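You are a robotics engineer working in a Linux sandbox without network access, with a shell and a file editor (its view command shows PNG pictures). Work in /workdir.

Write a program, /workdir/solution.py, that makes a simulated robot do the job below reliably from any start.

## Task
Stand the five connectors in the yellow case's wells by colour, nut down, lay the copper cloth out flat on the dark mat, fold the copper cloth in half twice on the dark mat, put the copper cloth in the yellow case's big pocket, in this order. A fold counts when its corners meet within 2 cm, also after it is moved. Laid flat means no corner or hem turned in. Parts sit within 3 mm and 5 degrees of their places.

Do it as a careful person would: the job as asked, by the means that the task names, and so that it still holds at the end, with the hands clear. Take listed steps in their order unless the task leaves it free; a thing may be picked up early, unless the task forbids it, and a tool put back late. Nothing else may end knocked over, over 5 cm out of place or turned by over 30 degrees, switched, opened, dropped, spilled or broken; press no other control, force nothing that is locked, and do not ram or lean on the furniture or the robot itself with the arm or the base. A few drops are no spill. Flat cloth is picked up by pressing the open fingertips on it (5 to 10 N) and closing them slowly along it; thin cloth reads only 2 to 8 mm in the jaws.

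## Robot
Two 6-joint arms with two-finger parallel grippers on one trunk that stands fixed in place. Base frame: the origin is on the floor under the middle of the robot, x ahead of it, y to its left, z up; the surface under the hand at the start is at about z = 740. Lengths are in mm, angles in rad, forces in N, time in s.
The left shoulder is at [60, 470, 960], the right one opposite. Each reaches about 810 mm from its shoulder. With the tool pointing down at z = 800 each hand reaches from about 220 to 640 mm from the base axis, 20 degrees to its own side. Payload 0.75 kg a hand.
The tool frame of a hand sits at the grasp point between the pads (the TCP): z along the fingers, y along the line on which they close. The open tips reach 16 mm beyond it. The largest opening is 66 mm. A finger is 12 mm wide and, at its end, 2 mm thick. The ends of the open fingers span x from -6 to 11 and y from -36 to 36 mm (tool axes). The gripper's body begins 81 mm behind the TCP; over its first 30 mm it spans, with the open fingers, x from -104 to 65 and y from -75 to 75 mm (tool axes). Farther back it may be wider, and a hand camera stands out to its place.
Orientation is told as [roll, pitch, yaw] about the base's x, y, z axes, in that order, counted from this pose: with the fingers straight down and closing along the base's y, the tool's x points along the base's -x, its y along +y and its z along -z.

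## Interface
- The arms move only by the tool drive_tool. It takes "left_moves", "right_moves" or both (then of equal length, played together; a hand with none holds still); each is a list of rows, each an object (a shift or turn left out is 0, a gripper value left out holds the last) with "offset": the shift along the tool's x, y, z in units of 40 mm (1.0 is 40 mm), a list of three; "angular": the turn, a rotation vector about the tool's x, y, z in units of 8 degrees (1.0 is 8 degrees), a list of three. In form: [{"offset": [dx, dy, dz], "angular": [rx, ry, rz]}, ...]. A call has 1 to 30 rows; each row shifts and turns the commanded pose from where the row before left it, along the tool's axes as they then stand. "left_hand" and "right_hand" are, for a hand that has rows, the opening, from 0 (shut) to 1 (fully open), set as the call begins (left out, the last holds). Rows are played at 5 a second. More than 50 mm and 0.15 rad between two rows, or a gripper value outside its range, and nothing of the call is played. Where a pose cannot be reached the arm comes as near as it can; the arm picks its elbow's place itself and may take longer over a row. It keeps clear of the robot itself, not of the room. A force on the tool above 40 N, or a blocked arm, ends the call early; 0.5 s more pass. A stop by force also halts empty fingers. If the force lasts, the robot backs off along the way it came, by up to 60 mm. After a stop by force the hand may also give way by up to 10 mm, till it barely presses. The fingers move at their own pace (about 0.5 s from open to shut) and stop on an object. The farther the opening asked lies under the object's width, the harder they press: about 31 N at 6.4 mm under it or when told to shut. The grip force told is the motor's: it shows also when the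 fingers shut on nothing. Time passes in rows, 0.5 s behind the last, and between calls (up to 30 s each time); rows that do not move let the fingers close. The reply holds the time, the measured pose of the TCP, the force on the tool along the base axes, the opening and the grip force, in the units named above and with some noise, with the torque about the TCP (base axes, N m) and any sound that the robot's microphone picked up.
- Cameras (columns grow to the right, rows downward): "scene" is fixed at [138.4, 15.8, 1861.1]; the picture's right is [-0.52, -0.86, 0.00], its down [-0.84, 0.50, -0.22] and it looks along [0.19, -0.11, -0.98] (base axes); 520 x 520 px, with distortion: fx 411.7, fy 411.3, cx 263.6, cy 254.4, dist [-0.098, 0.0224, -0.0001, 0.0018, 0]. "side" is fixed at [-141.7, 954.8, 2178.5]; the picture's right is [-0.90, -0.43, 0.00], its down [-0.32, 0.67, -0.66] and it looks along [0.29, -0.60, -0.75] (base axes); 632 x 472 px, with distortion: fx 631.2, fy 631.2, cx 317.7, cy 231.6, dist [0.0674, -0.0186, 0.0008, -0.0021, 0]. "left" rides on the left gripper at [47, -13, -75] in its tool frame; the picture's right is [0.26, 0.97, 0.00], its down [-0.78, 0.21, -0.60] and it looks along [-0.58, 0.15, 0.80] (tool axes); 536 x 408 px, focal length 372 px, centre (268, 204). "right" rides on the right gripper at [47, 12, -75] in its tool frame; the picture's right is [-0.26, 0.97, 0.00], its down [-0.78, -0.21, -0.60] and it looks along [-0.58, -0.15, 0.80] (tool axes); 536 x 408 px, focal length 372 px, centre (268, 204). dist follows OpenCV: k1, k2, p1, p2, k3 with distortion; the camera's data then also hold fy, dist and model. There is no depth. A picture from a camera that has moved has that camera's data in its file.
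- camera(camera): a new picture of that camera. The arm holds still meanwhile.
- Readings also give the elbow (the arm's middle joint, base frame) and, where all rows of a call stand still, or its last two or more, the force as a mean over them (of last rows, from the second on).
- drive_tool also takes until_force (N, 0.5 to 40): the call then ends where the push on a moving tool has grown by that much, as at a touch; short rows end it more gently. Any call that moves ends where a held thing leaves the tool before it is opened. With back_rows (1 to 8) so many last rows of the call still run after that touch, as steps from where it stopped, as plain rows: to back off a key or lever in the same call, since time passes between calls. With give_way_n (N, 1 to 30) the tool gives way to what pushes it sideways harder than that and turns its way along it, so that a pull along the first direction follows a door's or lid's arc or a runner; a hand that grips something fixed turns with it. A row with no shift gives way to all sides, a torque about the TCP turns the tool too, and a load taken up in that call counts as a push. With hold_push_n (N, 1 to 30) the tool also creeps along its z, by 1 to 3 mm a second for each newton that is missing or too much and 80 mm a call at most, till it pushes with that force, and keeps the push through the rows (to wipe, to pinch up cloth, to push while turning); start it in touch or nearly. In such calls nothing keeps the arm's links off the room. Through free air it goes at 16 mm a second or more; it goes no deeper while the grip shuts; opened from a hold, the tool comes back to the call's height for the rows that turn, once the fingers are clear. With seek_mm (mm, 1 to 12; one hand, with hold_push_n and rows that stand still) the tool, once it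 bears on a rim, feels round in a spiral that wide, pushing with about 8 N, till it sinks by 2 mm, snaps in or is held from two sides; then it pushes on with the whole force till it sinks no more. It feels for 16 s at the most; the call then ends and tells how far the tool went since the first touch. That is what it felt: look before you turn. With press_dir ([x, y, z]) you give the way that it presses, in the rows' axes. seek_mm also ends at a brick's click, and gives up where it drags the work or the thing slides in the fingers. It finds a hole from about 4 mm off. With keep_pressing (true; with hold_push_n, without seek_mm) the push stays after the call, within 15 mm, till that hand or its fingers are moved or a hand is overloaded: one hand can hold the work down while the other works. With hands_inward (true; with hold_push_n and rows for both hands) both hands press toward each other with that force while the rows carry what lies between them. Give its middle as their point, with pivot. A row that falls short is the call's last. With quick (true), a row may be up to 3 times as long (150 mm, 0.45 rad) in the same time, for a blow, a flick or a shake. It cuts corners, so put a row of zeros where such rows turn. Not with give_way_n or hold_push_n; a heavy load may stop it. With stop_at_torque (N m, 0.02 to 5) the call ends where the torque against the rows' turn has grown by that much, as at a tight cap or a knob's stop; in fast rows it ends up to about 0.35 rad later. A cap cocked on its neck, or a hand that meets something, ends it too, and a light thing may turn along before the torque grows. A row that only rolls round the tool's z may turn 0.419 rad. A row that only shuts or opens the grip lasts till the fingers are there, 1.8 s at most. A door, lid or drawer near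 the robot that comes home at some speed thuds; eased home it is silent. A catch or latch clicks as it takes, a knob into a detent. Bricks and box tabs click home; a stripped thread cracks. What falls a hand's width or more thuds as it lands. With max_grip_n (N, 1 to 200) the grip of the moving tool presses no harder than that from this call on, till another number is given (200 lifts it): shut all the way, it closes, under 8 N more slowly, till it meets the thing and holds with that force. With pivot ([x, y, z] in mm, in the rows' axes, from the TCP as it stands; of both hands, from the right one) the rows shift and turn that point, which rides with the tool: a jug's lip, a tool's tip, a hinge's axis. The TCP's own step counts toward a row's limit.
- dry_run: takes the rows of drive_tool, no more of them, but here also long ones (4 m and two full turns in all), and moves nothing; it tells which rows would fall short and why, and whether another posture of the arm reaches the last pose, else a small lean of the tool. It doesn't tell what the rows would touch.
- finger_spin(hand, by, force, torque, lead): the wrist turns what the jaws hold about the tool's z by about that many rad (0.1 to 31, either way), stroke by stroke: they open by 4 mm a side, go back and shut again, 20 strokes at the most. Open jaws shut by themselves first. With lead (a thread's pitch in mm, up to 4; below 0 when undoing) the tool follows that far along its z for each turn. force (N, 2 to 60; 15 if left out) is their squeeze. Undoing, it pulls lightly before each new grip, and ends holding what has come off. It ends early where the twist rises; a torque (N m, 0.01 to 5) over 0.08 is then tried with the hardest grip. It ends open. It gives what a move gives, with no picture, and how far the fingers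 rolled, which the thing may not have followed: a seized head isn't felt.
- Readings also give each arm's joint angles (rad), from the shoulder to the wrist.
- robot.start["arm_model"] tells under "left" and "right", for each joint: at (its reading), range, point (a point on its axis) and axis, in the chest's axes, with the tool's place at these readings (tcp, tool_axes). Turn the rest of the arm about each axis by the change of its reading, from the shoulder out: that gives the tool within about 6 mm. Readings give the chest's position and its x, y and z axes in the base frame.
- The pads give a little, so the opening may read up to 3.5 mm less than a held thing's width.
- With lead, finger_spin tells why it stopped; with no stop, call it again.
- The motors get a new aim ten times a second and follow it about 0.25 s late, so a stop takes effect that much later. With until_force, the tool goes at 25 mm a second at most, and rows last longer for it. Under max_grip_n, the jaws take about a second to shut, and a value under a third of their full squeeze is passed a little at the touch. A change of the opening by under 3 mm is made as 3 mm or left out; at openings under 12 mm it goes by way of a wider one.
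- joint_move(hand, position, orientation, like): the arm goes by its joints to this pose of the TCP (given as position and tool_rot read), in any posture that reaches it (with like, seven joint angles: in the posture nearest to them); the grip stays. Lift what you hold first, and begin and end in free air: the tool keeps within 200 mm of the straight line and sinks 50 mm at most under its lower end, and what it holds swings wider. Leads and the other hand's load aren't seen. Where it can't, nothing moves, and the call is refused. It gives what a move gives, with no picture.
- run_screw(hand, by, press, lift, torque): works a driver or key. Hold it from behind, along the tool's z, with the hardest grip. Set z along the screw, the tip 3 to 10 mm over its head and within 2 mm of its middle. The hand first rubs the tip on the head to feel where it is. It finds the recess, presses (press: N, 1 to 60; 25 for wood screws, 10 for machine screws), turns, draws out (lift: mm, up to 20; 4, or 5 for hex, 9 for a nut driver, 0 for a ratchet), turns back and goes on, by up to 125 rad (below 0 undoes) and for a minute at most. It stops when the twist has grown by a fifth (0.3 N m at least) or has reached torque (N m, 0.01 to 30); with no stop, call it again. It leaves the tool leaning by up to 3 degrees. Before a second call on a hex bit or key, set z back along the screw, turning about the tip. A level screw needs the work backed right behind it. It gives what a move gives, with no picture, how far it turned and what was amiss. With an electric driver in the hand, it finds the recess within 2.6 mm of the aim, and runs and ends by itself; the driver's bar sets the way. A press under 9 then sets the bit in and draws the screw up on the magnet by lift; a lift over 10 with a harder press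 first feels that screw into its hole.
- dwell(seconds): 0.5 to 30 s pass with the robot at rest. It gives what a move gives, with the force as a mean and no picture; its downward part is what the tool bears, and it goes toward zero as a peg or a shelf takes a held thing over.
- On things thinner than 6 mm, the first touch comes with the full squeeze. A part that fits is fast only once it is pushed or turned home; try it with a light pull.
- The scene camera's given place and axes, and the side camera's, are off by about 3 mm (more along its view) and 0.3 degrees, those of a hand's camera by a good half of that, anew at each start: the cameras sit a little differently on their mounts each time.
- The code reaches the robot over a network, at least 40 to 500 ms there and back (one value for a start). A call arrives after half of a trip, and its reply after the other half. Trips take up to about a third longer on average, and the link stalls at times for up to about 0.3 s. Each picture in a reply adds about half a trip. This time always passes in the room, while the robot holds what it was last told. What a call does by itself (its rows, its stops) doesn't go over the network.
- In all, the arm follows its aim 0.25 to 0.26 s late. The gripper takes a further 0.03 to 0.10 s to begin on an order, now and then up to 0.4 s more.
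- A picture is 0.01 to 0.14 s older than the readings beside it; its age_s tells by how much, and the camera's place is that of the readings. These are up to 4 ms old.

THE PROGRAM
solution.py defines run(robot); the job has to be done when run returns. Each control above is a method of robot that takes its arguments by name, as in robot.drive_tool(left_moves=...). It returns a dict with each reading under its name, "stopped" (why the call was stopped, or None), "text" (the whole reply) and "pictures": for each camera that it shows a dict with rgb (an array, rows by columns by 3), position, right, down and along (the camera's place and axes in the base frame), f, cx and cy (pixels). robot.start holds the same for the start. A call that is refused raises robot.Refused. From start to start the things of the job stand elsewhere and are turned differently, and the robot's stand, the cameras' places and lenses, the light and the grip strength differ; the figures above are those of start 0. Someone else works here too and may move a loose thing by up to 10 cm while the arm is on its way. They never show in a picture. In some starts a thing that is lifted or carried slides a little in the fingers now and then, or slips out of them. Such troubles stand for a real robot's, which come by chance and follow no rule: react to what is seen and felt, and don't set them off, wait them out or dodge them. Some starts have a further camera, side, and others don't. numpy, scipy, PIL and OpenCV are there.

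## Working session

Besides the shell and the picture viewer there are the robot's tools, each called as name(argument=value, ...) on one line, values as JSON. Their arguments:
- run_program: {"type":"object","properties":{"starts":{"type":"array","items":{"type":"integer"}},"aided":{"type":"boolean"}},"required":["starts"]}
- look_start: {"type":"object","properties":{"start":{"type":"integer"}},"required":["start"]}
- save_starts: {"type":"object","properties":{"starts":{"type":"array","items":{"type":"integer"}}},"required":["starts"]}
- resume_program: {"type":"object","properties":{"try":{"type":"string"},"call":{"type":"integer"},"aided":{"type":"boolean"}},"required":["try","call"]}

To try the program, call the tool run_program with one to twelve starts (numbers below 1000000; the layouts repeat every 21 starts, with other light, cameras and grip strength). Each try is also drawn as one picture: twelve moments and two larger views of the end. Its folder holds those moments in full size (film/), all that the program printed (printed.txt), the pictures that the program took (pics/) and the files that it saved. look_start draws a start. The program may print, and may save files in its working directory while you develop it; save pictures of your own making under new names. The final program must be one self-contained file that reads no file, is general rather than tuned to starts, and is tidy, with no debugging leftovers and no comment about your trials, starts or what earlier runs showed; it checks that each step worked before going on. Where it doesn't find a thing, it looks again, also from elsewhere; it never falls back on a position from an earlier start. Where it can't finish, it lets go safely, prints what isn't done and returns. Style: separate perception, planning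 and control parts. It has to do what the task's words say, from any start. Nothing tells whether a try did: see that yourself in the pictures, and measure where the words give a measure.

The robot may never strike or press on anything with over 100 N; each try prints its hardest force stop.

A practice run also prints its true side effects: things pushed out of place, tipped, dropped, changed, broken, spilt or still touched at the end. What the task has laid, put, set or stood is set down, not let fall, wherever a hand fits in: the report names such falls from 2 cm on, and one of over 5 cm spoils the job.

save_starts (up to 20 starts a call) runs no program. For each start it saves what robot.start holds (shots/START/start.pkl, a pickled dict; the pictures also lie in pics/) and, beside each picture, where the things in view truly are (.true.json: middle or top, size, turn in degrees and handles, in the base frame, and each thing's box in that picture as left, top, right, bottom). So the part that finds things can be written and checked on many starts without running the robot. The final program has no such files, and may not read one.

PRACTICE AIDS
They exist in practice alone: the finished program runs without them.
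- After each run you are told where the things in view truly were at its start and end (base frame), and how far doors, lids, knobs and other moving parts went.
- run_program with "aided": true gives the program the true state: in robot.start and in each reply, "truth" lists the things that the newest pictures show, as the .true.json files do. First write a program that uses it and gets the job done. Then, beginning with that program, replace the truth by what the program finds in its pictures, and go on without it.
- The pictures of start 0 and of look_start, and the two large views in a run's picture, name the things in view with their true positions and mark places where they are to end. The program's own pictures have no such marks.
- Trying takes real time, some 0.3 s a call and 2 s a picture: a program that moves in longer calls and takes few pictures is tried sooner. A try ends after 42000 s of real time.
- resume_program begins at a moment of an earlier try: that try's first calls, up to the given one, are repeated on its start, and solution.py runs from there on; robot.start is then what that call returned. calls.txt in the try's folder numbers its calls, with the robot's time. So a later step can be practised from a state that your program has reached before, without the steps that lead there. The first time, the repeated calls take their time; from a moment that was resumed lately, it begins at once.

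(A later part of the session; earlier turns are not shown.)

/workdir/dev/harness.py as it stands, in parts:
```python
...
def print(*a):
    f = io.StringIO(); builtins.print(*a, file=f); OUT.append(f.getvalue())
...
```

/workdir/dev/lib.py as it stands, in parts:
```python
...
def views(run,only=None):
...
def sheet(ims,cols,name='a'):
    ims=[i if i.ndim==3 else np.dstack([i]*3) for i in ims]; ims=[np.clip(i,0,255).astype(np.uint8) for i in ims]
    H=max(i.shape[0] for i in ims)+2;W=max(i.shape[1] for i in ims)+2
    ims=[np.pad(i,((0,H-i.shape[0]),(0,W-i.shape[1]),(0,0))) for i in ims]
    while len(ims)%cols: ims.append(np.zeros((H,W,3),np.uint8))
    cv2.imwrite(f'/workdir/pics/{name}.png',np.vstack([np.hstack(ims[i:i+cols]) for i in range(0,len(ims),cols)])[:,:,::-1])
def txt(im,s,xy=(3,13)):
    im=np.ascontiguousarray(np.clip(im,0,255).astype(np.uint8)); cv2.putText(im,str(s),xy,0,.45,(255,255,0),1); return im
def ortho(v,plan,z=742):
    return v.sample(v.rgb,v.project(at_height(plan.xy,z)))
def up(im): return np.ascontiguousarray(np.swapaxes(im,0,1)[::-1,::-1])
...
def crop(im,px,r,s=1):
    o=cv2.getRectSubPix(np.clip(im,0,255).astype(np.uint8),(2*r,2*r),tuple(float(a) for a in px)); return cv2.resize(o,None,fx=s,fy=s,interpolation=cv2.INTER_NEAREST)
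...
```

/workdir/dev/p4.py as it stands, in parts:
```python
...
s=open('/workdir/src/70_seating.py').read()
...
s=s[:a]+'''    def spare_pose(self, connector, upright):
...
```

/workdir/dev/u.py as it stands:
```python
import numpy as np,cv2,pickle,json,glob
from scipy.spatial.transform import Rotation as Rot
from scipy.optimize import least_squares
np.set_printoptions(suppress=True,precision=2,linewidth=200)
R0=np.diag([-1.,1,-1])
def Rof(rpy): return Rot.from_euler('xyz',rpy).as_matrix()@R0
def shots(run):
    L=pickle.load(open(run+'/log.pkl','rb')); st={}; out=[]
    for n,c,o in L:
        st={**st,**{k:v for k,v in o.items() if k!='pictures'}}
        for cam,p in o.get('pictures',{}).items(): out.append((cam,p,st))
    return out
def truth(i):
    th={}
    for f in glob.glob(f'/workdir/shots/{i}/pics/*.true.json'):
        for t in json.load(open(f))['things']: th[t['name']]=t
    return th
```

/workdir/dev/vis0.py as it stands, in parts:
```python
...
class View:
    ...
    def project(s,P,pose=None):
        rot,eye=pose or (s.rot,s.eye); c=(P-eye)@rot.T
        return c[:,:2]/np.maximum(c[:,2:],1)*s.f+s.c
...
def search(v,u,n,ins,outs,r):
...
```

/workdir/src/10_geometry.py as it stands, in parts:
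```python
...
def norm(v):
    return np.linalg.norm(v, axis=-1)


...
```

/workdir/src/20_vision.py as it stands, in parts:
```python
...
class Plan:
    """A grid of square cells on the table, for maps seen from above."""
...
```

```bash
cd /workdir/dev; cat t112.py; python3 t112.py 062 064 070 071 2>&1 | tail -70
```

```text
import glob,re,json,sys,numpy as np
I=lambda a:'('+','.join('%3d'%x for x in np.rint(a))+')'
def packets(runs):
    rows=[]
    for d in sorted(sum([glob.glob('/workdir/runs/%s_*'%r) for r in runs],[])):
        try: L=[l for l in open(d+'/log.txt') if 'text:' not in l]
        except: continue
        step=None; c=None; o=None; r=None
        for l in L:
            m=re.match(r'\[\d+\] ([A-Z_]+) t=',l)
            if m:
                step=m[1]
                if step=='HALVE': o=[int(np.argmax((c[:,:2]-c.mean(0)[:2])@w)) for w in ((-1,-1),(1,-1),(1,1),(-1,1))]
            m=re.search(r'\[(\d+)\] SHAPE (\S+) true (\S+)',l)
            if m:
                c=np.array(json.loads(m[3]),float); r=None
                if step in('QUARTER','SQUARE_UP','DRAW_TOP','STOW') and o:
                    r=dict(run=d.split('/')[-1],call=int(m[1]),step=step,c=c[o],K='KNL' if o[3]%2 else 'KNR',true=np.linalg.norm(c[:,None]-c,axis=-1).max(),share=float(m[2].split('/')[0])); rows.append(r)
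            m=re.search(r'frame (\S+) (\S+)',l)
            if m and r: r['F']=np.array(json.loads(m[1]),float); r['S']=np.array(json.loads(m[2]),float)
            m=re.search(r'\[(\d+)\] STACK (\S+) offset (\S+) top (\S+)',l)
            if m and r: r['e']=float(m[2]); r['off']=np.array(json.loads(m[3])); r['top']=np.array(json.loads(m[4])); r['ecall']=int(m[1])
    return rows
if __name__=='__main__':
    for r in sorted(packets(sys.argv[1:]),key=lambda r:r['true']):
        if r['true']>34 or 'S' not in r or r['step']=='QUARTER' and 'e' not in r: continue
        q=r['c']-np.r_[r['F'][3],743]
        print(r['run'].replace('start',''),r['K'],r['step'][:4],'%2.0f'%r['true'],'e%3.0f'%r.get('e',-1),I(r.get('off',[0,0])),'sides',I(r['S']-165),' '.join(n+I(p) for n,p in zip('NR FR FL NL'.split(),q)))
062_110 KNL STOW  6 e  4 (  2,  2) sides (-11, -8,-15,-10) NR( -2,  6,  2) FR( -3, 10,  4) FL( -3, 11,  5) NL( -3,  7,  7)
064_128 KNR SQUA  8 e  6 ( -5,  3) sides (  1,  0,  6,  3) NR( 10, -6,  0) FR(  8, -4,  1) FL(  4, -3,  1) NL(  8, -4,  8)
064_128 KNR STOW  9 e  6 (  2,  4) sides ( -9, -9, -2,-10) NR(  4,  1,  2) FR(  2,  4,  4) FL( -1,  3,  3) NL( -1, -1,  9)
062_110 KNL DRAW  9 e  4 (  3, -1) sides (  6,  4, -3,  6) NR(  8, -5,  0) FR(  4,  1,  2) FL(  4,  2,  4) NL(  3, -1,  5)
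062_118 KNR STOW  9 e  4 ( -3,  3) sides (-15, -9, -8, -7) NR( -1,  3,  3) FR( -2,  6,  5) FL(  5,  6,  9) NL(  2,  3,  8)
062_110 KNL SQUA 12 e 15 (-10, -6) sides (  0,  3,  5,  6) NR(  5, -8,  0) FR(  8, -1,  1) FL( 13,  1,  2) NL( 13, -2,  5)
062_118 KNR SQUA 14 e  7 ( -3,  6) sides ( -4,  3,  6,  8) NR(  6,-14,  1) FR(  7, -5,  1) FL( 14, -4,  6) NL( 10,-10,  6)
071_158 KNR STOW 15 e 10 ( -8, -2) sides (-13, -9, -3, -6) NR( -5,  5,  2) FR( -2,  7,  3) FL(  9, 10,  4) NL(  4,  9, 11)
064_130 KNL DRAW 18 e 16 (-14, -4) sides ( -1, -8, 16,  8) NR( 10, -4,  2) FR(  4, -4, 17) FL( 17, -1,  9) NL( 21,  0, 14)
064_130 KNL DRAW 18 e 18 (-12, -6) sides ( -4,-11, 18, 11) NR( 16, -7,  0) FR(  3, -4, 12) FL( 17,  0,  8) NL( 19,  1, 12)
062_116 KNL DRAW 18 e 10 ( -6,  7) sides (  3,  4, -1,  0) NR( 16, -2,  0) FR(  5, -5,  3) FL(  3,  0,  6) NL(  6,-10, 13)
062_115 KNR SQUA 18 e 15 (-13,  6) sides (  5,-17,  3,  6) NR( 11, -8,  0) FR( 11, -1,  4) FL( 14,-16,  3) NL( 20, -7, 16)
070_147 KNL DRAW 19 e  4 ( -3,  2) sides ( -2,  2,  5,  2) NR( 10,-17,  0) FR(  7,-16,  7) FL( 13,  1,  2) NL( 16, -2,  5)
070_147 KNL STOW 19 e 20 ( -6,-10) sides (-13, -6, -4, -4) NR(  1, -7,  2) FR( -1, -6, 11) FL(  8,  8,  5) NL( 13,  6,  7)
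070_146 KNL STOW 19 e -1 (  0,  0) sides (-13, -7, -4, -9) NR(  5,  6,  2) FR(  2,  7,  7) FL( -8,  4,  6) NL( -4, -3, 16)
070_145 KNR DRAW 19 e 19 (  6,  8) sides ( -2, -2,  1, 15) NR(  3,-15,  0) FR( 12, -1,  0) FL(  8,  2,  5) NL(  2,-16,  3)
062_116 KNL SQUA 19 e 23 (-18, -1) sides (  1,  3,  8, -1) NR(  9, -4,  1) FR(  5, -8, 10) FL( 13,  0,  8) NL( 17,-13, 16)
070_146 KNL SQUA 19 e 11 ( -8,  7) sides ( -4,  5,  9,  0) NR( 16,  0,  0) FR( 11,  1,  5) FL(  1, -2,  3) NL(  5, -9, 13)
062_116 KNL STOW 20 e 10 ( -7,  7) sides ( -9, -4,-12, -8) NR(  4,  5,  2) FR( -1,  6,  8) FL( -3,  7, 10) NL(  0, -7, 17)
070_146 KNL STOW 20 e 10 ( -5,  8) sides (-14,-10, -3,-19) NR(  6,  8,  3) FR(  3, 10,  8) FL( -8,  7,  8) NL( -4, -2, 17)
070_147 KNL SQUA 20 e 18 (-11, -3) sides ( -3,  2,  8,  2) NR(  9,-16,  0) FR(  8,-17, 11) FL( 14,  1,  4) NL( 20, -4,  8)
071_164 KNL DRAW 20 e 16 (  3, 15) sides ( -1,  5, 19, 12) NR( 23,-12,  0) FR( 23,-11,  2) FL(  8, -1,  0) NL(  4,-17,  5)
062_119 KNR SQUA 21 e 23 (  7, 21) sides ( -5,  4,  3, 25) NR(  5,-25,  0) FR(  9, -4,  0) FL( 11,-10, 12) NL(  1,-22,  7)
071_164 KNL DRAW 22 e 10 (  2,  9) sides (  0,  3, 19, 10) NR( 23,-15,  0) FR( 23,-14,  2) FL(  6, -2,  0) NL(  2,-12,  6)
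071_158 KNR SQUA 22 e  7 ( -6,  1) sides ( -3, -3, 11,  6) NR( 20,-20,  0) FR(  8, -3,  1) FL( 20,  2,  2) NL( 13, -2,  9)
070_154 KNR DRAW 23 e 28 (  1,  5) sides (  0,  1,  7,  7) NR(  7,-20,  0) FR(  5,-11,  1) FL( 26,-11,  9) NL( 13, -8,  8)
071_165 KNL SQUA 23 e 24 (-23,  6) sides (  2, -3,  5,  1) NR(  8, -3,  0) FR( 11,  4,  1) FL(  3,  2,  1) NL( 23, -1, 12)
070_145 KNR SQUA 24 e 25 (  4, 16) sides ( -5, -3, -1, 14) NR(  2,-11,  0) FR( 11,  2,  0) FL(  7,  2,  6) NL(  3,-20,  4)
062_109 KNL DRAW 24 e 24 (-10,  4) sides (  0,  2,  8, 13) NR(  2,-24,  3) FR( 17,-27,  2) FL( 12, -4,  8) NL( 14,-14, 18)
062_113 KNR SQUA 25 e 17 ( -4, 16) sides ( -4,  2,  1,  4) NR( 15,-22,  0) FR(  1, -2,  0) FL( 15,-15, 12) NL(  1,-11, 17)
071_165 KNL DRAW 26 e 21 (-20,  2) sides ( -1,  2, 17,  3) NR( 28, -3,  0) FR( 21,  2,  1) FL(  3,  3,  0) NL( 19,  2, 12)
062_112 KNL SQUA 26 e 26 (-12, -5) sides (-10,  0, 20,  2) NR(  1,-15,  0) FR(  8,-13, 10) FL( 21, -1,  2) NL( 24, -3,  4)
070_153 KNL STOW 26 e -1 (  0,  0) sides (-14,-10,  7, -6) NR( -7, -6,  2) FR( -2,  2,  3) FL( 16,  6,  6) NL(  9,  3, 11)
062_114 KNR DRAW 27 e 29 (  8, 26) sides (  4,-17,  6, 20) NR(  8,-23,  0) FR( 11, -7,  0) FL(  9, -8,  0) NL(  1,-26, 16)
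071_167 KNL DRAW 27 e 19 (  5,  7) sides ( -3,  1, 23, 11) NR( 23, -8,  0) FR( 23, -3,  1) FL(  7, -4,  5) NL(  4,-22,  0)
071_164 KNL SQUA 27 e 23 ( -1, 22) sides ( -3,  6, 12,  5) NR( 16, -1,  1) FR( 15, -3,  2) FL(  3, -2,  2) NL(  2,-21, 13)
071_167 KNL SQUA 28 e 28 ( 10, 20) sides ( -5,  3, 19,  4) NR( 19,  0,  0) FR( 19, -1,  2) FL(  4, -5,  7) NL(  5,-24,  0)
070_153 KNL STOW 28 e 29 ( -5, -7) sides (-10,-18,  6, -8) NR( -7,-12,  3) FR( -2, -4,  5) FL( 15,  5,  8) NL(  9,  3, 13)
062_109 KNL DRAW 29 e 42 (-15,-14) sides (  1,  4,  7, 11) NR(  8,-30,  1) FR( 17,-23,  1) FL( 11, -2,  8) NL( 13,-11, 17)
062_111 KNR SQUA 29 e 29 (  8, 28) sides ( -7,  0,  7, 16) NR(  9,-18,  0) FR( 12, -7,  0) FL( 11, -4,  0) NL(  2,-31,  6)
070_154 KNR SQUA 31 e 19 (-16,  2) sides ( -2, -2, 14,  8) NR(  5,-15,  0) FR(  7, -8,  4) FL( 34,-14, 10) NL( 22,-10,  9)
071_156 KNL SQUA 32 e 24 (-12, 20) sides (  1,  3,  5, 11) NR( 12,-10,  0) FR( 22, -2,  6) FL(  4, -3,  4) NL(  5,-27, 16)
071_156 KNL DRAW 32 e 22 ( -9, 20) sides (  3,  0, 15, 21) NR( 20,-22,  0) FR( 26, -1,  4) FL(  5, -2,  3) NL(  5,-23, 15)
062_109 KNL SQUA 32 e 30 (-21, 21) sides ( -5, -1, 16,  2) NR( -2, -8,  6) FR( 20,-17,  2) FL( 20, -2, 15) NL( 25,-18, 21)
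062_119 KNR DRAW 33 e  8 (  4,  6) sides ( -2,  1,  0, 15) NR( -1,-34,  0) FR(  6, -6,  0) FL(  7, -3,  9) NL(  1,-11,  5)
```

```bash
cd /workdir/dev; cat t110.py lib.py | head -80; for r in 071_start156 071_start162 071_start167 071_start164; do echo $r; grep -v 'text:' ../runs/$r/log.txt | sed -n '/QUARTER/,/SQUARE_UP/p' | grep -E 'hems|lifted|hanging|SHAPE' | cut -c1-150; done; ls ../runs/071_start156/pics | tail -30 | tr '\n' ' '
```

```text
# t110.py cols cell RUNDIR... : top-down views of every scene picture that was read as a shape
from lib import *
import re
cols,cell=int(sys.argv[1]),float(sys.argv[2]); ims=[]
for a in sys.argv[3:]:
    run,_,rng=a.partition(':'); lo,hi=map(int,rng.split('-')) if rng else (0,10**6)
    run=os.path.basename(glob.glob('/workdir/runs/'+run.replace('_','_start'))[0])
    calls={int(m[1]) for m in re.finditer(r'\[(\d+)\] SHAPE',open('/workdir/runs/'+run+'/log.txt').read())}
    for v in views(run,lambda d:d['camera']=='scene' and d['call'] in calls and lo<=d['call']<=hi):
        ims.append(txt(up(ortho(v,Plan((210,-290),(690,290),cell)))*1.3,run[-3:]+' '+str(v.call)))
sheet(ims,cols)
import glob,json,pickle,time,sys,os
exec(''.join(open(f).read() for f in sorted(glob.glob('/workdir/src/*.py'))))
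from u import truth
np.set_printoptions(suppress=True,precision=2,linewidth=200)
def views(run,only=None):
    run='/workdir/runs/'+run; V=pickle.load(open(run+'/log.pkl','rb'))['views']
    fs=[f for f in sorted(glob.glob(run+'/pics/*.png'),key=lambda f:int(os.path.basename(f).split('_')[0])) if not os.path.basename(f).startswith('000')][-len(V):]
    out=[]
    for f,d in zip(fs,V):
        assert d['camera'] in f,(f,d['camera'])
        if only and not only(d): continue
        p=json.load(open(f[:-4]+'.json')); p['rgb']=cv2.imread(f)[:,:,::-1]; v=View(p,d['tone']); v.frame=d['frame']; v.tool=d['tool']; v.joints=d['joints']; v.gap=d['gap']; v.info=d; v.file=f; v.call=d['call']; v.camera=d['camera']; out.append(v)
    return out
def state(run,call):
    return pickle.loads(pickle.load(open('/workdir/runs/'+run+'/log.pkl','rb'))['check'][call])
def sheet(ims,cols,name='a'):
    ims=[i if i.ndim==3 else np.dstack([i]*3) for i in ims]; ims=[np.clip(i,0,255).astype(np.uint8) for i in ims]
    H=max(i.shape[0] for i in ims)+2;W=max(i.shape[1] for i in ims)+2
    ims=[np.pad(i,((0,H-i.shape[0]),(0,W-i.shape[1]),(0,0))) for i in ims]
    while len(ims)%cols: ims.append(np.zeros((H,W,3),np.uint8))
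    cv2.imwrite(f'/workdir/pics/{name}.png',np.vstack([np.hstack(ims[i:i+cols]) for i in range(0,len(ims),cols)])[:,:,::-1])
def txt(im,s,xy=(3,13)):
    im=np.ascontiguousarray(np.clip(im,0,255).astype(np.uint8)); cv2.putText(im,str(s),xy,0,.45,(255,255,0),1); return im
def ortho(v,plan,z=742):
    return v.sample(v.rgb,v.project(at_height(plan.xy,z)))
def up(im): return np.ascontiguousarray(np.swapaxes(im,0,1)[::-1,::-1])
PAL=np.array([(70,80,100),(150,110,60),(230,200,0),(255,0,0),(255,130,0),(0,60,255),(0,200,0),(255,160,170),(255,255,255),(0,0,0),(90,0,90)],np.uint8)
def crop(im,px,r,s=1):
    o=cv2.getRectSubPix(np.clip(im,0,255).astype(np.uint8),(2*r,2*r),tuple(float(a) for a in px)); return cv2.resize(o,None,fx=s,fy=s,interpolation=cv2.INTER_NEAREST)
def overlay(v,o,r=75,s=3,centre=None):
    px=v.project(o.points); c=np.rint(px.mean(0) if centre is None else centre); im=crop(v.rgb*1.4,c-.5,r,s); ok=o.agreeing(v)
    for p,k in zip(px,ok): cv2.circle(im,tuple(np.rint((p-c+r+.5)*s-.5).astype(int)),1,(0,255,255) if k else (255,0,255),-1)
    return im
def landmarks(run,call):
    L=pickle.load(open('/workdir/runs/'+run+'/log.pkl','rb'))['check']
    k=max([c for c in L if c<=call] or [min(L)]); s=pickle.loads(L[k]); return s
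071_start156
   [160] hems l[-1,0] [[327,-181,743],[334,-176,743],[329,147,743],[328,144,753]]
   [171] hems l[0,0] [[326,-176,743],[334,-176,743],[328,146,743],[325,137,753]]
   [182] lifted [337,-17,20] lower held [[317,-159,743],[325,-159,743],[314,125,743],[316,123,753]]
   [184] hems r[-2,0] [[317,-158,743],[325,-158,743],[314,125,743],[316,123,753]]
   [194] hanging ['[320,159,166]', '[467,155,154]'] [[316,166,759],[321,178,761],[308,174,761],[308,194,782]]
[202] SHAPE 0.277/0.27 true [[316,42,743],[327,50,749],[308,50,747],[309,34,759]]
071_start162
   [283] hems l[-1,0] [[327,-186,750],[328,137,743],[328,138,755],[326,-184,755]]
   [295] hems l[-2,0] [[327,-185,751],[329,137,743],[324,129,754],[327,-182,756]]
   [306] lifted [335,-20,22] lower held [[317,-165,749],[319,113,743],[317,112,753],[318,-168,754]]
   [308] hems r[-4,0] [[317,-164,749],[319,113,743],[317,112,753],[318,-168,754]]
   [318] hanging ['[319,159,167]', '[467,159,158]'] [[318,147,765],[317,164,768],[326,178,768],[324,127,762]]
[326] SHAPE 0.255/0.25 true [[328,47,744],[326,48,745],[331,47,754],[327,46,743]]
071_start167
   [269] hems l[-1,0] [[328,-177,761],[327,-183,753],[331,140,748],[330,141,750]]
   [280] hems l[-2,0] [[326,-172,760],[329,-182,756],[331,140,748],[329,137,749]]
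   [291] lifted [337,-21,23] lower held [[321,-158,759],[317,-163,751],[315,117,746],[315,117,748]]
   [293] hems r[2,0] [[321,-158,759],[317,-163,751],[315,117,747],[315,117,748]]
   [303] hanging ['[318,158,166]', '[472,155,153]'] [[326,132,760],[325,142,766],[305,168,766],[304,165,784]]
[311] SHAPE 0.276/0.26 true [[332,49,743],[331,48,745],[314,47,749],[314,37,746]]
071_start164
   [151] hems l[1,0] [[328,-211,743],[331,-205,743],[326,118,743],[324,111,752]]
   [162] hems l[0,0] [[327,-206,744],[331,-206,743],[326,118,743],[323,102,753]]
   [173] lifted [337,-46,17] lower held [[320,-195,743],[322,-189,743],[312,95,743],[313,87,752]]
   [175] hems r[-3,0] [[320,-195,743],[322,-189,743],[312,95,743],[313,87,752]]
   [185] hanging ['[318,159,170]', '[452,160,154]'] [[306,153,766],[309,161,767],[305,179,765],[305,193,779]]
[193] SHAPE 0.275/0.27 true [[320,46,744],[319,44,746],[306,45,744],[305,33,756]]
364_right.json 364_right.png 371_right.json 371_right.png 381_scene.json 381_scene.png 383_left.json 383_left.png 385_left.json 385_left.png 389_left.json 389_left.png 398_left.json 398_left.png 410_scene.json 410_scene.png 412_left.json 412_left.png 413_right.json 413_right.png 415_left.json 415_left.png 416_right.json 416_right.png 420_left.json 420_left.png 421_right.json 421_right.png 428_left.json 428_left.png 
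```

```bash
cd /workdir/dev; cat > t116.py <<'E'
from lib import *
ims=[]
for run,calls in (('071_start156',(160,171,182,184,194,202)),('071_start162',(283,295,306,308,318,326)),('071_start167',(269,280,291,293,303,311)),('071_start164',(151,162,173,175,185,193))):
    for v in views(run,lambda d:d['call'] in calls):
        if v.camera=='scene':
            if v.call==calls[-1]: im=up(ortho(v,Plan((280,-130),(540,90),.85)))*1.5
            else: im=cv2.resize(crop(v.rgb*1.5,v.project(np.array([390.,160,850])),65),(306,306),interpolation=cv2.INTER_CUBIC)[:240]
        else: im=cv2.resize(v.rgb*1.3,(306,233))
        ims.append(txt(im,run[-3:]+' '+str(v.call)+v.camera))
sheet(ims,6)
E
python3 t116.py
```

```text
(no output)
```

View /workdir/pics/a.png

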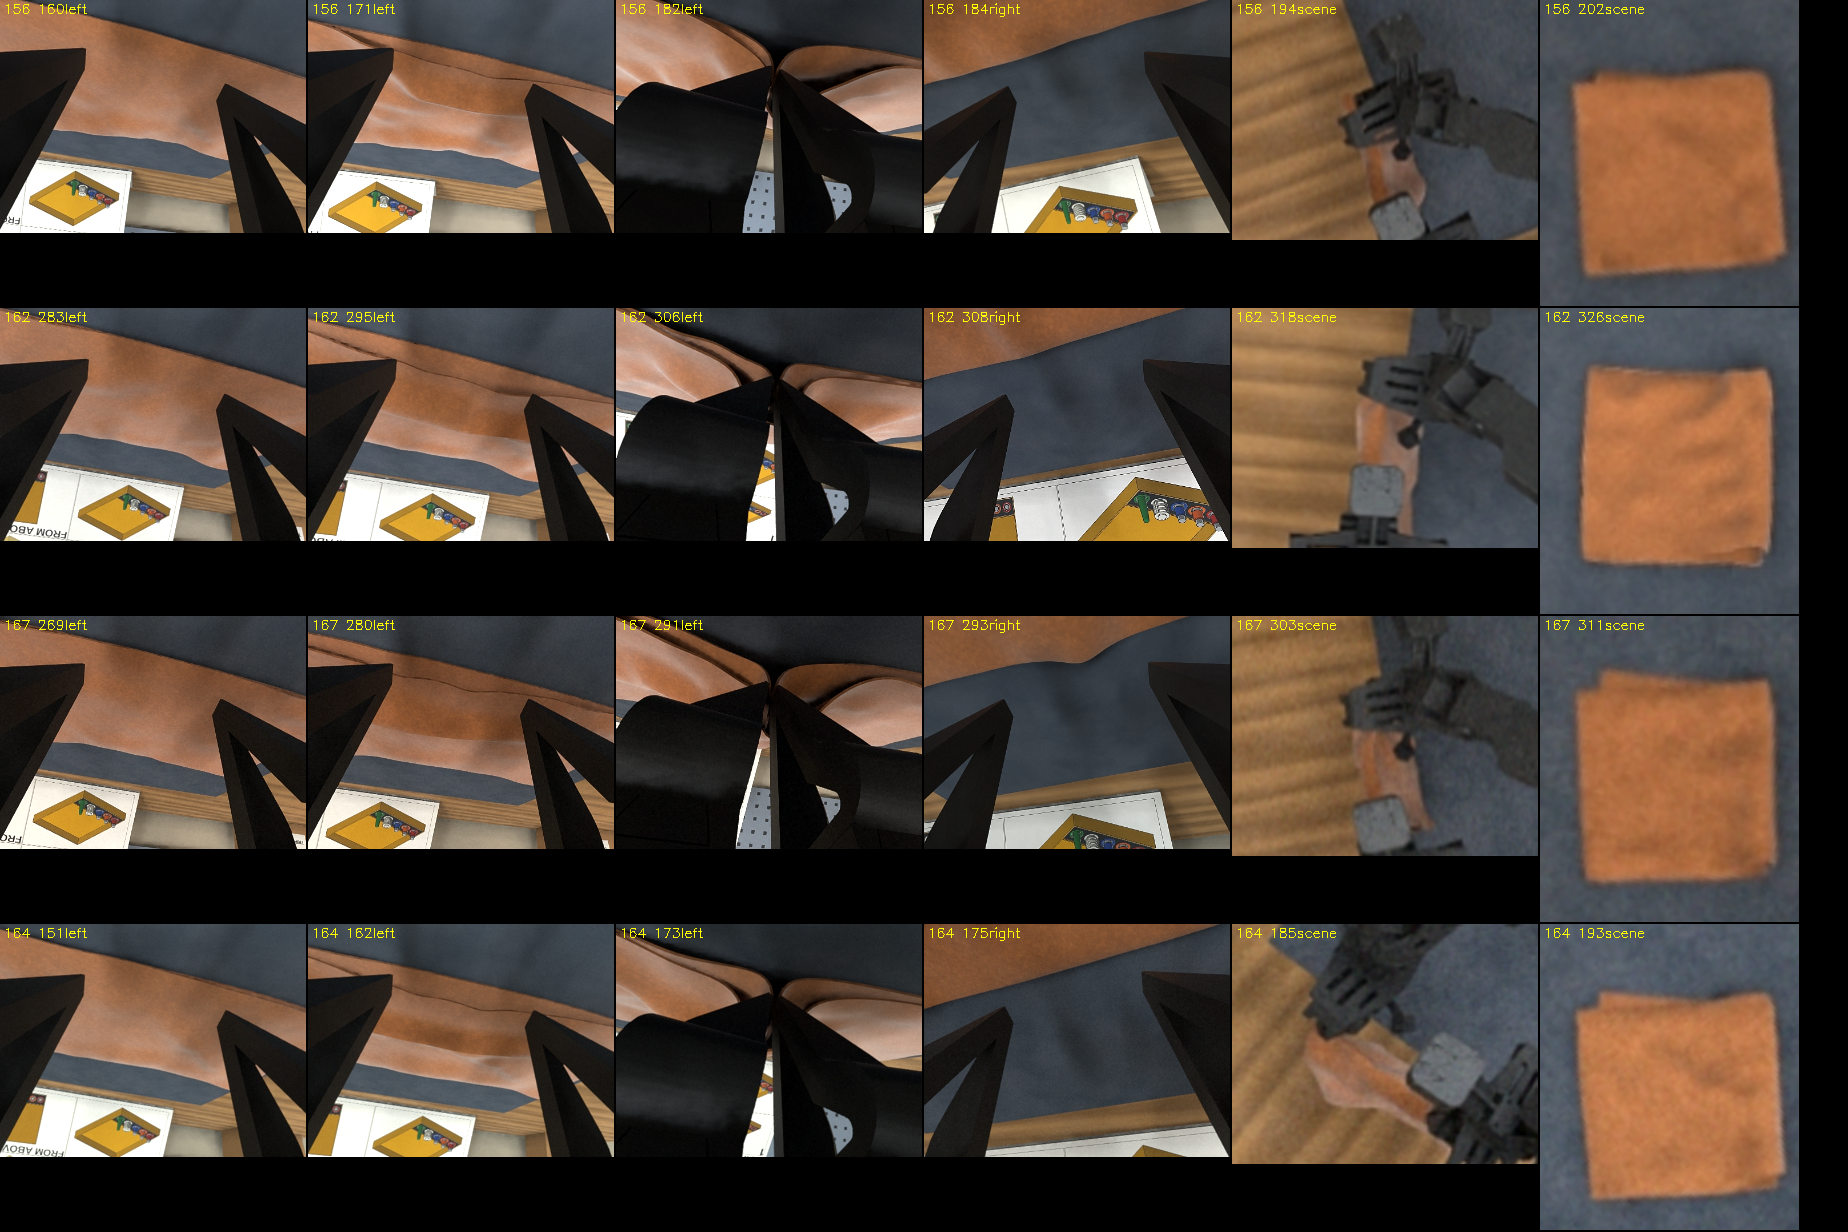

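```bash
cd /workdir/dev; cat > t117.py <<'E'
import glob,re,json,sys,numpy as np
I=lambda a:'('+','.join('%3d'%x for x in np.rint(a))+')'
rows=[]
for d in sorted(sum([glob.glob('/workdir/runs/%s_*'%r) for r in sys.argv[1:]],[])):
    try: L=[l.strip() for l in open(d+'/log.txt') if 'text:' not in l]
    except: continue
    step=None; o=None; c=None; r=None
    for l in L:
        m=re.match(r'\[\d+\] ([A-Z_]+) t=',l)
        if m:
            step=m[1]
            if step=='HALVE' and c is not None: o=[int(np.argmax((c[:,:2]-c.mean(0)[:2])@w)) for w in ((-1,-1),(1,-1),(1,1),(-1,1))]; flat=c[o]
            if step=='QUARTER' and o: r=dict(run=d.split('/')[-1].replace('start',''),c0=c[o],flat=flat,K='L' if o[3]%2 else 'R',m=[],gaps=[],tl=[]); rows.append(r)
        m=re.search(r'SHAPE (\S+) true (\S+)',l)
        if m:
            c=np.array(json.loads(m[2]),float)
            if step=='QUARTER' and r: r['c2']=c[o]
        if step=='QUARTER' and r:
            m=re.search(r"gaps \[(\S+)\] at \['(\[\S+?\])\[",l)
            if m and float(m[1])>.9: r['gaps'].append((float(m[1]),json.loads(m[2])))
            m=re.search(r"hanging",l)
            if m: r['h']=1
rows=[r for r in rows if 'h' in r and 'c2' in r and len(r['gaps'])>1]
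for r in sorted(rows,key=lambda r:(r['K'],r['flat'][3 if r['K']=='L' else 0,2])):
    q=r['c2']; D3=np.linalg.norm(q[:,None]-q,axis=-1).max(); D2=np.linalg.norm((q[:,None]-q)[...,:2],axis=-1).max(); s=r['c0']
    print(r['run'],r['K'],'flat z',I(r['flat'][:,2]-743),'F1 R',I((s[0]-s[1])),'L',I((s[3]-s[2])),'F2 %2.0f %2.0f'%(D3,D2),*[I(p-np.r_[q[1,:2],743]) for p in q[[0,2,3]]])
E
python3 t117.py 059 060 061 062 063 064 065 070 071
```

```text
059_79 L flat z ( 12,  8,  9,  0) F1 R ( -6, -4,  1) L ( -6,-10,  0) F2 26 26 ( -5, -8,  0) (  3,  8,  3) (  0,-18,  3)
059_83 L flat z (  9,  9,  2,  0) F1 R ( -3, -6,  4) L ( -4, -8,  0) F2 24 23 ( -8, -5,  0) (  0, 17,  5) (  6, 13,  6)
060_84 L flat z (  6,  0,  0,  0) F1 R ( -8, -6,  3) L ( -2,-11, -1) F2 35 34 ( -5, -6,  0) ( 24,  8,  6) ( 26,  9,  6)
060_86 L flat z (  0, 25,  4,  0) F1 R ( -3,  1,  2) L ( -4,  0,  0) F2 22 22 (-12,-19,  0) (-11,  2,  0) ( -2,-12,  4)
060_89 L flat z (  2,  0,  2,  0) F1 R ( -5, -4,  3) L ( -4, -6,  0) F2 17 17 (  2, -1,  0) ( 11, 10,  1) ( 14,  9,  4)
061_96 L flat z (  3,  0,  5,  0) F1 R ( -7, -5,  5) L ( -2, -7,  0) F2 37 37 ( -6, -7,  0) ( 21, 10,  3) ( 26, 12,  4)
061_97 L flat z (  0, 20,  3,  0) F1 R ( -3, -5,  0) L (  0, -7,  2) F2 18 17 (  1, -4,  5) ( 10,  6,  6) ( 17,  3,  7)
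061_98 L flat z (  0,  0,  0,  0) F1 R ( -5, -3,  1) L ( -3, -7,  1) F2 19 19 ( -8,-16,  0) ( -9,  3,  0) ( -6,  1,  2)
062_112 L flat z (  0, 11,  0,  0) F1 R ( -4, -1,  4) L ( -2, -2,  0) F2 28 28 ( -8, -4,  0) ( 13, 12,  2) ( 16, 10,  4)
071_167 L flat z (  9,  0,  0,  0) F1 R (  1,  6,  8) L ( -1,  1,  2) F2 22 22 (  1,  1,  0) (-17, -1,  6) (-17,-11,  3)
059_76 L flat z (  0, 12,  3,  1) F1 R ( -5, -2,  0) L ( -6, -1,  0) F2 20 20 ( -2, -1,  0) ( 16,  7,  2) ( 15,  7,  4)
059_73 L flat z ( 11,  7, 16,  2) F1 R (  0, -4, 10) L ( -3, -3,  8) F2 22 21 (  1, -5,  0) ( 11,  9,  1) ( 16,  9,  9)
061_107 L flat z (  0,  0,  3,  3) F1 R ( -5, -2,  0) L ( -6, -2,  4) F2 18 17 (  1, -6,  0) (-13,  4,  0) (-14,  2,  6)
062_110 L flat z (  3, 10,  4,  3) F1 R ( -5, -2,  3) L ( -2, -3,  3) F2 13 13 ( -4, -7,  0) (  4,  3,  2) (  4,  0,  5)
059_80 L flat z (  0,  0,  3,  4) F1 R ( -1, -3,  1) L ( -4, -4,  7) F2 29 28 (  6,  9,  1) (  5,  6,  3) ( 17, 22, 10)
061_100 L flat z ( 12,  0,  0,  4) F1 R ( -4, -2, 12) L ( -6, -7,  6) F2 18 14 ( -1,  1,  0) ( 12,  6,  3) ( 11, -7, 11)
064_130 L flat z (  0, 19,  1,  4) F1 R ( -4,  6,  0) L (  0,  5,  5) F2 46 46 ( -7,-14,  4) ( 14,  2,  8) ( 30, 13,  8)
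070_150 L flat z (  9,  3,  8,  4) F1 R ( -6, -4,  2) L ( -5, -5,  6) F2 53 53 (-16, 11,  0) ( 11, 51,  0) ( 18, 50,  6)
070_153 L flat z (  3,  0,  0,  4) F1 R ( -4, -4,  1) L (  5, -6,  6) F2 58 58 (  4,-41,  7) ( 25, 13,  1) ( 23,  9,  4)
070_147 L flat z (  4, 16,  0,  5) F1 R ( -9,  6,  7) L ( -1,  3,  4) F2 25 25 (  2, -6,  0) (  9, 18,  1) ( 15, 15,  3)
060_94 L flat z (  4,  0,  2,  6) F1 R ( -7,  3,  1) L ( -3, -2,  5) F2 25 23 ( -5,-13,  0) ( 11,  4,  7) ( 12,  0, 13)
060_95 L flat z (  6,  3,  0,  6) F1 R ( -3,-11,  2) L (-12,-12,  8) F2 45 45 ( 27,-36,  3) ( 14,  4,  4) (  4,-29, 18)
059_72 L flat z (  0,  7,  5,  7) F1 R ( -4, -6,  0) L ( -7, -8,  6) F2 29 28 ( -4, -6,  4) ( 17,  9,  2) ( 20,  9, 11)
059_77 L flat z (  4,  0,  0,  7) F1 R ( -4, -6,  5) L ( -3, -6,  8) F2 18 12 ( -2, -3,  0) ( -9,  5,  0) (  3,  5, 14)
060_93 L flat z (  0,  0,  1,  7) F1 R ( -5, -4,  1) L ( -3, -6,  9) F2 36 35 ( -5, -8,  0) ( 27,  7,  4) ( 24,  3, 13)
060_85 L flat z (  3, 12,  5,  8) F1 R ( -2, -8,  6) L (  5, -8, 13) F2 23 18 ( -7, -7,  0) ( -4,  5,  6) (  7,  4, 14)
061_99 L flat z (  2,  7,  2,  8) F1 R ( -3, -5,  1) L ( -6, -4,  9) F2 20 20 ( -1,  4,  2) (  8, 18,  0) (  8, 15, 11)
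070_146 L flat z (  2, 10,  4,  8) F1 R ( -6, -2,  1) L ( -4, -8,  8) F2 23 23 (  6, -7,  0) (-14,  4,  1) (-10,  0, 11)
071_164 L flat z (  0,  0,  0,  8) F1 R ( -3, -6,  0) L ( -2, -7,  9) F2 23 20 (  1,  2,  1) (-13,  1,  1) (-14,-11, 13)
060_90 L flat z (  8,  0,  3,  9) F1 R ( -3, -4,  3) L ( -2, -6,  6) F2 21 19 (-11,-11,  0) ( -3,  6,  4) (  1,  2, 12)
061_105 L flat z (  0,  5,  5,  9) F1 R ( -3, -3,  3) L ( -1, -8, 12) F2 25 17 (  3, -7,  0) ( 17,  2,  2) ( 17, -3, 20)
062_109 L flat z (  0,  9,  0,  9) F1 R (-23,-15, -7) L (  0,  1, 11) F2 27 25 (-21,  9,  6) ( -7, 22,  4) ( -1, 24, 14)
071_156 L flat z (  0, 11,  1,  9) F1 R ( -7, -5,  0) L ( -1, -3, 10) F2 26 24 (-11, -8,  0) (-19,  0,  4) (-18,-16, 16)
061_101 L flat z (  0,  0,  0, 10) F1 R ( -2, -4,  2) L (  1, -9, 11) F2 18 12 (  1, -3,  0) (  6,  8,  3) (  9,  4, 14)
061_103 L flat z (  0,  0,  2, 10) F1 R (-31,-20,  2) L (  6,-14, 12) F2 30 30 ( -2, -8,  0) (-29,  4,  0) (-20,-14, 13)
062_116 L flat z (  9, 11,  1, 10) F1 R (-10,-11,  5) L ( -3,-12, 10) F2 19 13 (  4,  4,  1) (  7,  8,  8) ( 12, -4, 16)
071_159 L flat z (  7,  0,  4, 10) F1 R ( -1, -7,  6) L ( -3, -8, 11) F2 22 21 ( -5,-12,  0) (  4,  7,  3) (  6, -1, 15)
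060_92 L flat z (  9,  6,  5, 11) F1 R ( -7, -5,  1) L ( -2, -5, 13) F2 22 13 (  3, -9,  0) (  5,  0,  4) ( 13,  0, 17)
071_165 L flat z (  6,  0,  0, 11) F1 R ( -3, -2,  2) L ( -2, -7, 10) F2 24 21 ( -3, -7,  0) ( -9,  1,  1) ( 12,  2, 12)
059_82 L flat z (  0,  0,  0, 15) F1 R ( -4,  1,  2) L (  1, -5, 13) F2 27 14 (  9, -5,  0) (  4,  5, 14) ( 13,  5, 23)
061_102 L flat z (  8,  4,  0, 16) F1 R (-20, -1,  8) L (  2,  0, 17) F2 47 47 ( -6,  3,  0) (-45, 15,  6) (-40,  4, 16)
060_87 R flat z (  0, 10,  0,  6) F1 R ( -5,  2,  0) L ( -3,  2,  2) F2 26 25 ( -6,-17,  0) (  8,  4,  8) (  7,  1,  8)
062_111 R flat z (  0,  8, 10,  1) F1 R ( -2,  0,  1) L ( -4,  0,  3) F2 15 15 ( -4,-10,  0) ( -2,  5,  0) ( -1,  0,  6)
062_114 R flat z (  0,  0, 11, 11) F1 R ( -2,  2,  0) L ( -4, -3, 24) F2 23 15 ( -1, -4,  0) ( -4, -5,  1) ( 10,  1, 18)
064_128 R flat z (  0,  0, 11,  0) F1 R ( -2,  1,  1) L ( -4, -3,  3) F2 12  9 (  2, -2,  0) ( -5,  3,  1) (  2,  6,  9)
070_148 R flat z (  0,  6, 19,  0) F1 R ( -4,  5,  0) L ( -3,  4,  1) F2 52 52 (  2,  8,  5) (-10,  2,  0) (-31,-32,  0)
062_118 R flat z (  4,  0,  0,  1) F1 R (  2, 13,  9) L ( -3,  1,  2) F2 17 16 ( -2,-11,  0) (  8,  1,  6) (  4, -3,  6)
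071_162 R flat z (  6,  0,  9,  4) F1 R ( -1,  2,  5) L (  0,  1, 12) F2 12  5 ( -1, -1,  0) ( -2,  1,  2) (  3,  0, 11)
061_106 R flat z (  7,  7,  0,  0) F1 R (  1, -3, 12) L (-20, 12,  6) F2 24 22 ( -2, -6,  0) ( 18,-12,  9) ( 15,  7, 11)
059_77 R flat z (  9,  0,  0, 13) F1 R (  5, 12, 12) L ( -2, -1, 10) F2 26 25 ( 22,-11,  0) ( 10,  9,  8) ( 13,  7, 17)
062_108 R flat z (  9,  6,  0, 18) F1 R (  1,  4, 12) L ( -1,-10,  8) F2 144 144 (-135, 51,  0) (-42, 67,  7) (-111, 74, 15)
070_154 R flat z ( 10,  0,  0,  0) F1 R (  1, -1, 10) L (-16,  9, -4) F2 32 31 ( -2,-12,  0) ( 28, -4,  6) ( 17, 10,  4)
061_104 R flat z ( 11,  0,  0,  7) F1 R (  3, 14, 10) L ( -3,  3,  2) F2 34 33 ( 14,-25,  0) (  5,  6,  6) ( 12,  8,  6)
062_115 R flat z ( 11,  4, 19, 12) F1 R ( -3,  3, 13) L ( -5, -1, 11) F2 24 20 ( -1, -8,  0) (  4, -6,  3) ( 13,  6, 14)
070_145 R flat z ( 11,  4,  0,  0) F1 R (  6, 14, 11) L ( -3,  2,  1) F2 17 16 ( -9,-13,  0) ( -3,  2,  4) ( -6, -2,  3)
071_158 R flat z ( 11,  0, 20,  0) F1 R (  0,  1, 12) L ( -5, -1,  3) F2 32 32 (  9,-27,  0) ( 12,  5,  1) (  5,  3,  7)
064_120 R flat z ( 12,  0,  9,  0) F1 R (  3, -1, 11) L ( -5, -6,  4) F2 15 15 ( -3, -6,  0) (  8,  4,  1) (  5,  3,  7)
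059_74 R flat z ( 15,  0,  0,  0) F1 R (  4, -2, 15) L ( -9, -2, -1) F2 19 16 ( -7,-14,  0) (  1,  0, 10) ( -4, -3,  9)
062_113 R flat z ( 16,  1,  0, 12) F1 R ( 11, 16, 18) L (-15, 15,  5) F2 33 32 ( 12,-30,  0) ( 14,-12,  9) ( -1, -4, 15)
062_119 R flat z ( 16,  0,  5,  4) F1 R (  2,  6, 17) L (-14, 11, -1) F2 21 21 ( -3,-21,  0) (  1, -6, 11) ( -5, -8,  9)
```

```bash
cd /workdir/dev; cp -r ../src ../old/src_075; grep -n "CASE_HALF\|WELL\|POCKET_\|MAT_Z\b.*=\|RIM" ../src/10_geometry.py ../src/20_vision.py ../src/30_connectors.py | head -20; cat ed.py; sed -n '/^class Arm/,$p' ../src/10_geometry.py
```

```text
../src/10_geometry.py:29:MAT_Z = 742.0
../src/10_geometry.py:31:CASE_HALF = np.array([145.0, 113.0])
../src/10_geometry.py:32:CASE_RIM_Z = 774.0
../src/10_geometry.py:33:POCKET_MIDDLE = np.array([30.5, 0.0])
../src/10_geometry.py:34:POCKET_HALF = np.array([111.5, 110.0])
../src/10_geometry.py:35:POCKET_Z = 744.0
../src/10_geometry.py:39:WELL_FLOOR_Z = 750.0
../src/10_geometry.py:41:WELLS = {"green": (-113.1, -87.05), "white": (-113.1, -43.95), "blue": (-113.1, 3.1),
../src/10_geometry.py:163:    if (np.abs(on_case - POCKET_MIDDLE) < POCKET_HALF).all():
../src/10_geometry.py:164:        return POCKET_Z
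../src/10_geometry.py:165:    if (np.abs(on_case) < CASE_HALF).all():
../src/20_vision.py:205:    outline = Outline.box(CASE_HALF, CASE_RIM_Z, 30, any_of(YELLOW), any_of(WOOD, SLATE), True)
../src/20_vision.py:206:    for name, middle in WELLS.items():
../src/20_vision.py:327:    layers = [(labels == YELLOW, filled_box(POCKET_HALF, POCKET_MIDDLE), 1.0),
../src/20_vision.py:328:              (labels == WOOD, filled_box(CASE_HALF), -2.0),
../src/20_vision.py:330:    for name, middle in WELLS.items():
../src/30_connectors.py:142:        places = view.on_plane(pixels, CASE_RIM_Z)
../src/30_connectors.py:146:        on_case, kept = (np.abs(unplaced(case, places)) < CASE_HALF).all(1), []
../src/30_connectors.py:187:        well = at_height(placed(case, WELLS[self.name]), RING_Z)
../src/30_connectors.py:193:        where, share = self.fit(view, frame(np.eye(3), at_height(well, WELL_FLOOR_Z)), self.SEATED, (6, 4, 3))
def sub(f,a,b):
    f='/workdir/src/'+f.removesuffix('.py')+'.py'; s=open(f).read(); assert s.count(a)==1,(f,a,s.count(a)); open(f,'w').write(s.replace(a,b))
class Arm:
    """Kinematics of one arm, and the errors by which it differs from its readings.

    errors: six joint offsets, a shift of the shoulder, a twist of the camera on its mount.
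    """

    JOINTS = [0, 1, 3, 4, 5, 6]
    ERROR_SPREAD = np.array([0.03, 0.02, 0.02, 0.06, 0.04, 0.06, 8, 8, 6,
                             0.004, 0.004, 0.004, 2, 2, 2])

    def __init__(self, model, chest):
        def pick(key):
            return np.array(model[key], float)[self.JOINTS]

        self.zero, self.limits = pick("at"), pick("range")
        self.axes, self.points = unit(pick("axis")), pick("point") + chest
        axes = Rotation.from_matrix(np.array(model["tool_axes"]).T).as_matrix()
        self.tool = frame(axes, np.array(model["tcp"]) + chest)
        self.shoulder = self.points[1]
        self.hand_length = norm(self.points[4] - self.tool[:3, 3])
        self.span = norm(self.points[2] - self.points[1]) + norm(self.points[4] - self.points[2])
        self.roll_sign = np.sign(self.axes[5] @ self.tool[:3, 2])
        self.errors = np.zeros(15)

    def chain(self, q):
        """Tool frame at the joint angles q, and the joints' axes and points there."""
        rotation, shift = np.eye(3), np.zeros(3)
        axes, points = np.empty((6, 3)), np.empty((6, 3))
        for j in range(6):
            axes[j], points[j] = rotation @ self.axes[j], rotation @ self.points[j] + shift
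            rotation = rotation @ turn(self.axes[j] * (q[j] - self.zero[j]))
            shift = points[j] - rotation @ self.points[j]
        return frame(rotation, shift) @ self.tool, axes, points

    def correction(self, q, errors=None):
        """Takes a frame on the hand from where it is read to where it truly is."""
        errors = self.errors if errors is None else errors
        out = self.chain(q + errors[:6])[0] @ np.linalg.inv(self.chain(q)[0])
        out[:3, 3] += errors[6:9]
        return out

    def true_camera(self, q, read_frame, errors=None):
        errors = self.errors if errors is None else errors
        return self.correction(q, errors) @ read_frame @ twist(errors[9:])

    def bearing(self, xy):
        return heading(np.asarray(xy)[:2] - self.shoulder[:2])

    def joints_for(self, p, margin=0.06):
        """Joint readings at which the tool truly has the pose p; None if out of reach."""
        goal = frame_of(p)
        goal[:3, 3] -= self.errors[6:9]
        wrist = goal[:3, 3] - self.hand_length * goal[:3, 2]
        if norm(wrist - self.shoulder) > self.span - 40 * margin - 1:
            return None
        bearing = self.bearing(wrist)
        q = np.array([bearing * self.axes[0, 2], 0.1, 1.7, 0.0, 1.2,
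                      wrap(bearing - p[3]) * self.roll_sign])
        for _ in range(40):
            now, axes, points = self.chain(q)
            miss = np.r_[(goal[:3, 3] - now[:3, 3]) / 300, rotvec_of(goal[:3, :3] @ now[:3, :3].T)]
            if norm(miss) < 2e-4:
                q = q - self.errors[:6]
                inside = (q > self.limits[:, 0] + margin) & (q < self.limits[:, 1] - margin)
                return q if inside.all() and q[4] > 0.12 else None
            jacobian = np.vstack([np.cross(axes, now[:3, 3] - points).T / 300, axes.T])
            step = np.linalg.solve(jacobian.T @ jacobian + 1e-5 * np.eye(6), jacobian.T @ miss)
            q = q + step * min(1.0, 0.5 / np.abs(step).max())
        return None

    def slack(self, p):
        """How much farther the arm could stretch in that pose."""
        return self.span - norm(moved(frame_of(p), -self.hand_length * UP) - self.errors[6:9] - self.shoulder)

    def takes(self, p):
        """Whether the arm has the pose with room to spare, off the robot's own plate and with the wrist bent."""
        tips = moved(frame_of(p), TIP * UP)
        if self.slack(p) < 14 or p[4] > most_lean_ahead(tips, p[3]) + 1e-6:
            return False
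        q = self.joints_for(p)
        return q is not None and q[4] > 0.22 and abs(q[3]) < 1.5

    def reaching(self, xy, z, yaw, lean=(0.0, 0.0)):
        """A pose with the fingertips there, as near to that yaw and lean as the arm allows."""
        bearing = self.bearing(xy)
        for turn_share, lean_share in itertools.product((1.0, 0.8, 0.5, 0.0), np.linspace(1, 0, 13)):
            facing = bearing + turn_share * (yaw - bearing)
            for more in np.arange(0, 1.35, 0.03):
                leaning = lean_share * np.asarray(lean) + more * way(bearing)
                leaning[0] = min(leaning[0], most_lean_ahead(at_height(xy, z), facing))
                p = by_tips(pose(xy, z, facing, leaning))
                if self.takes(p):
                    return p
                if self.slack(p) > 60:
                    break
        raise Setback("a place is out of reach")
```

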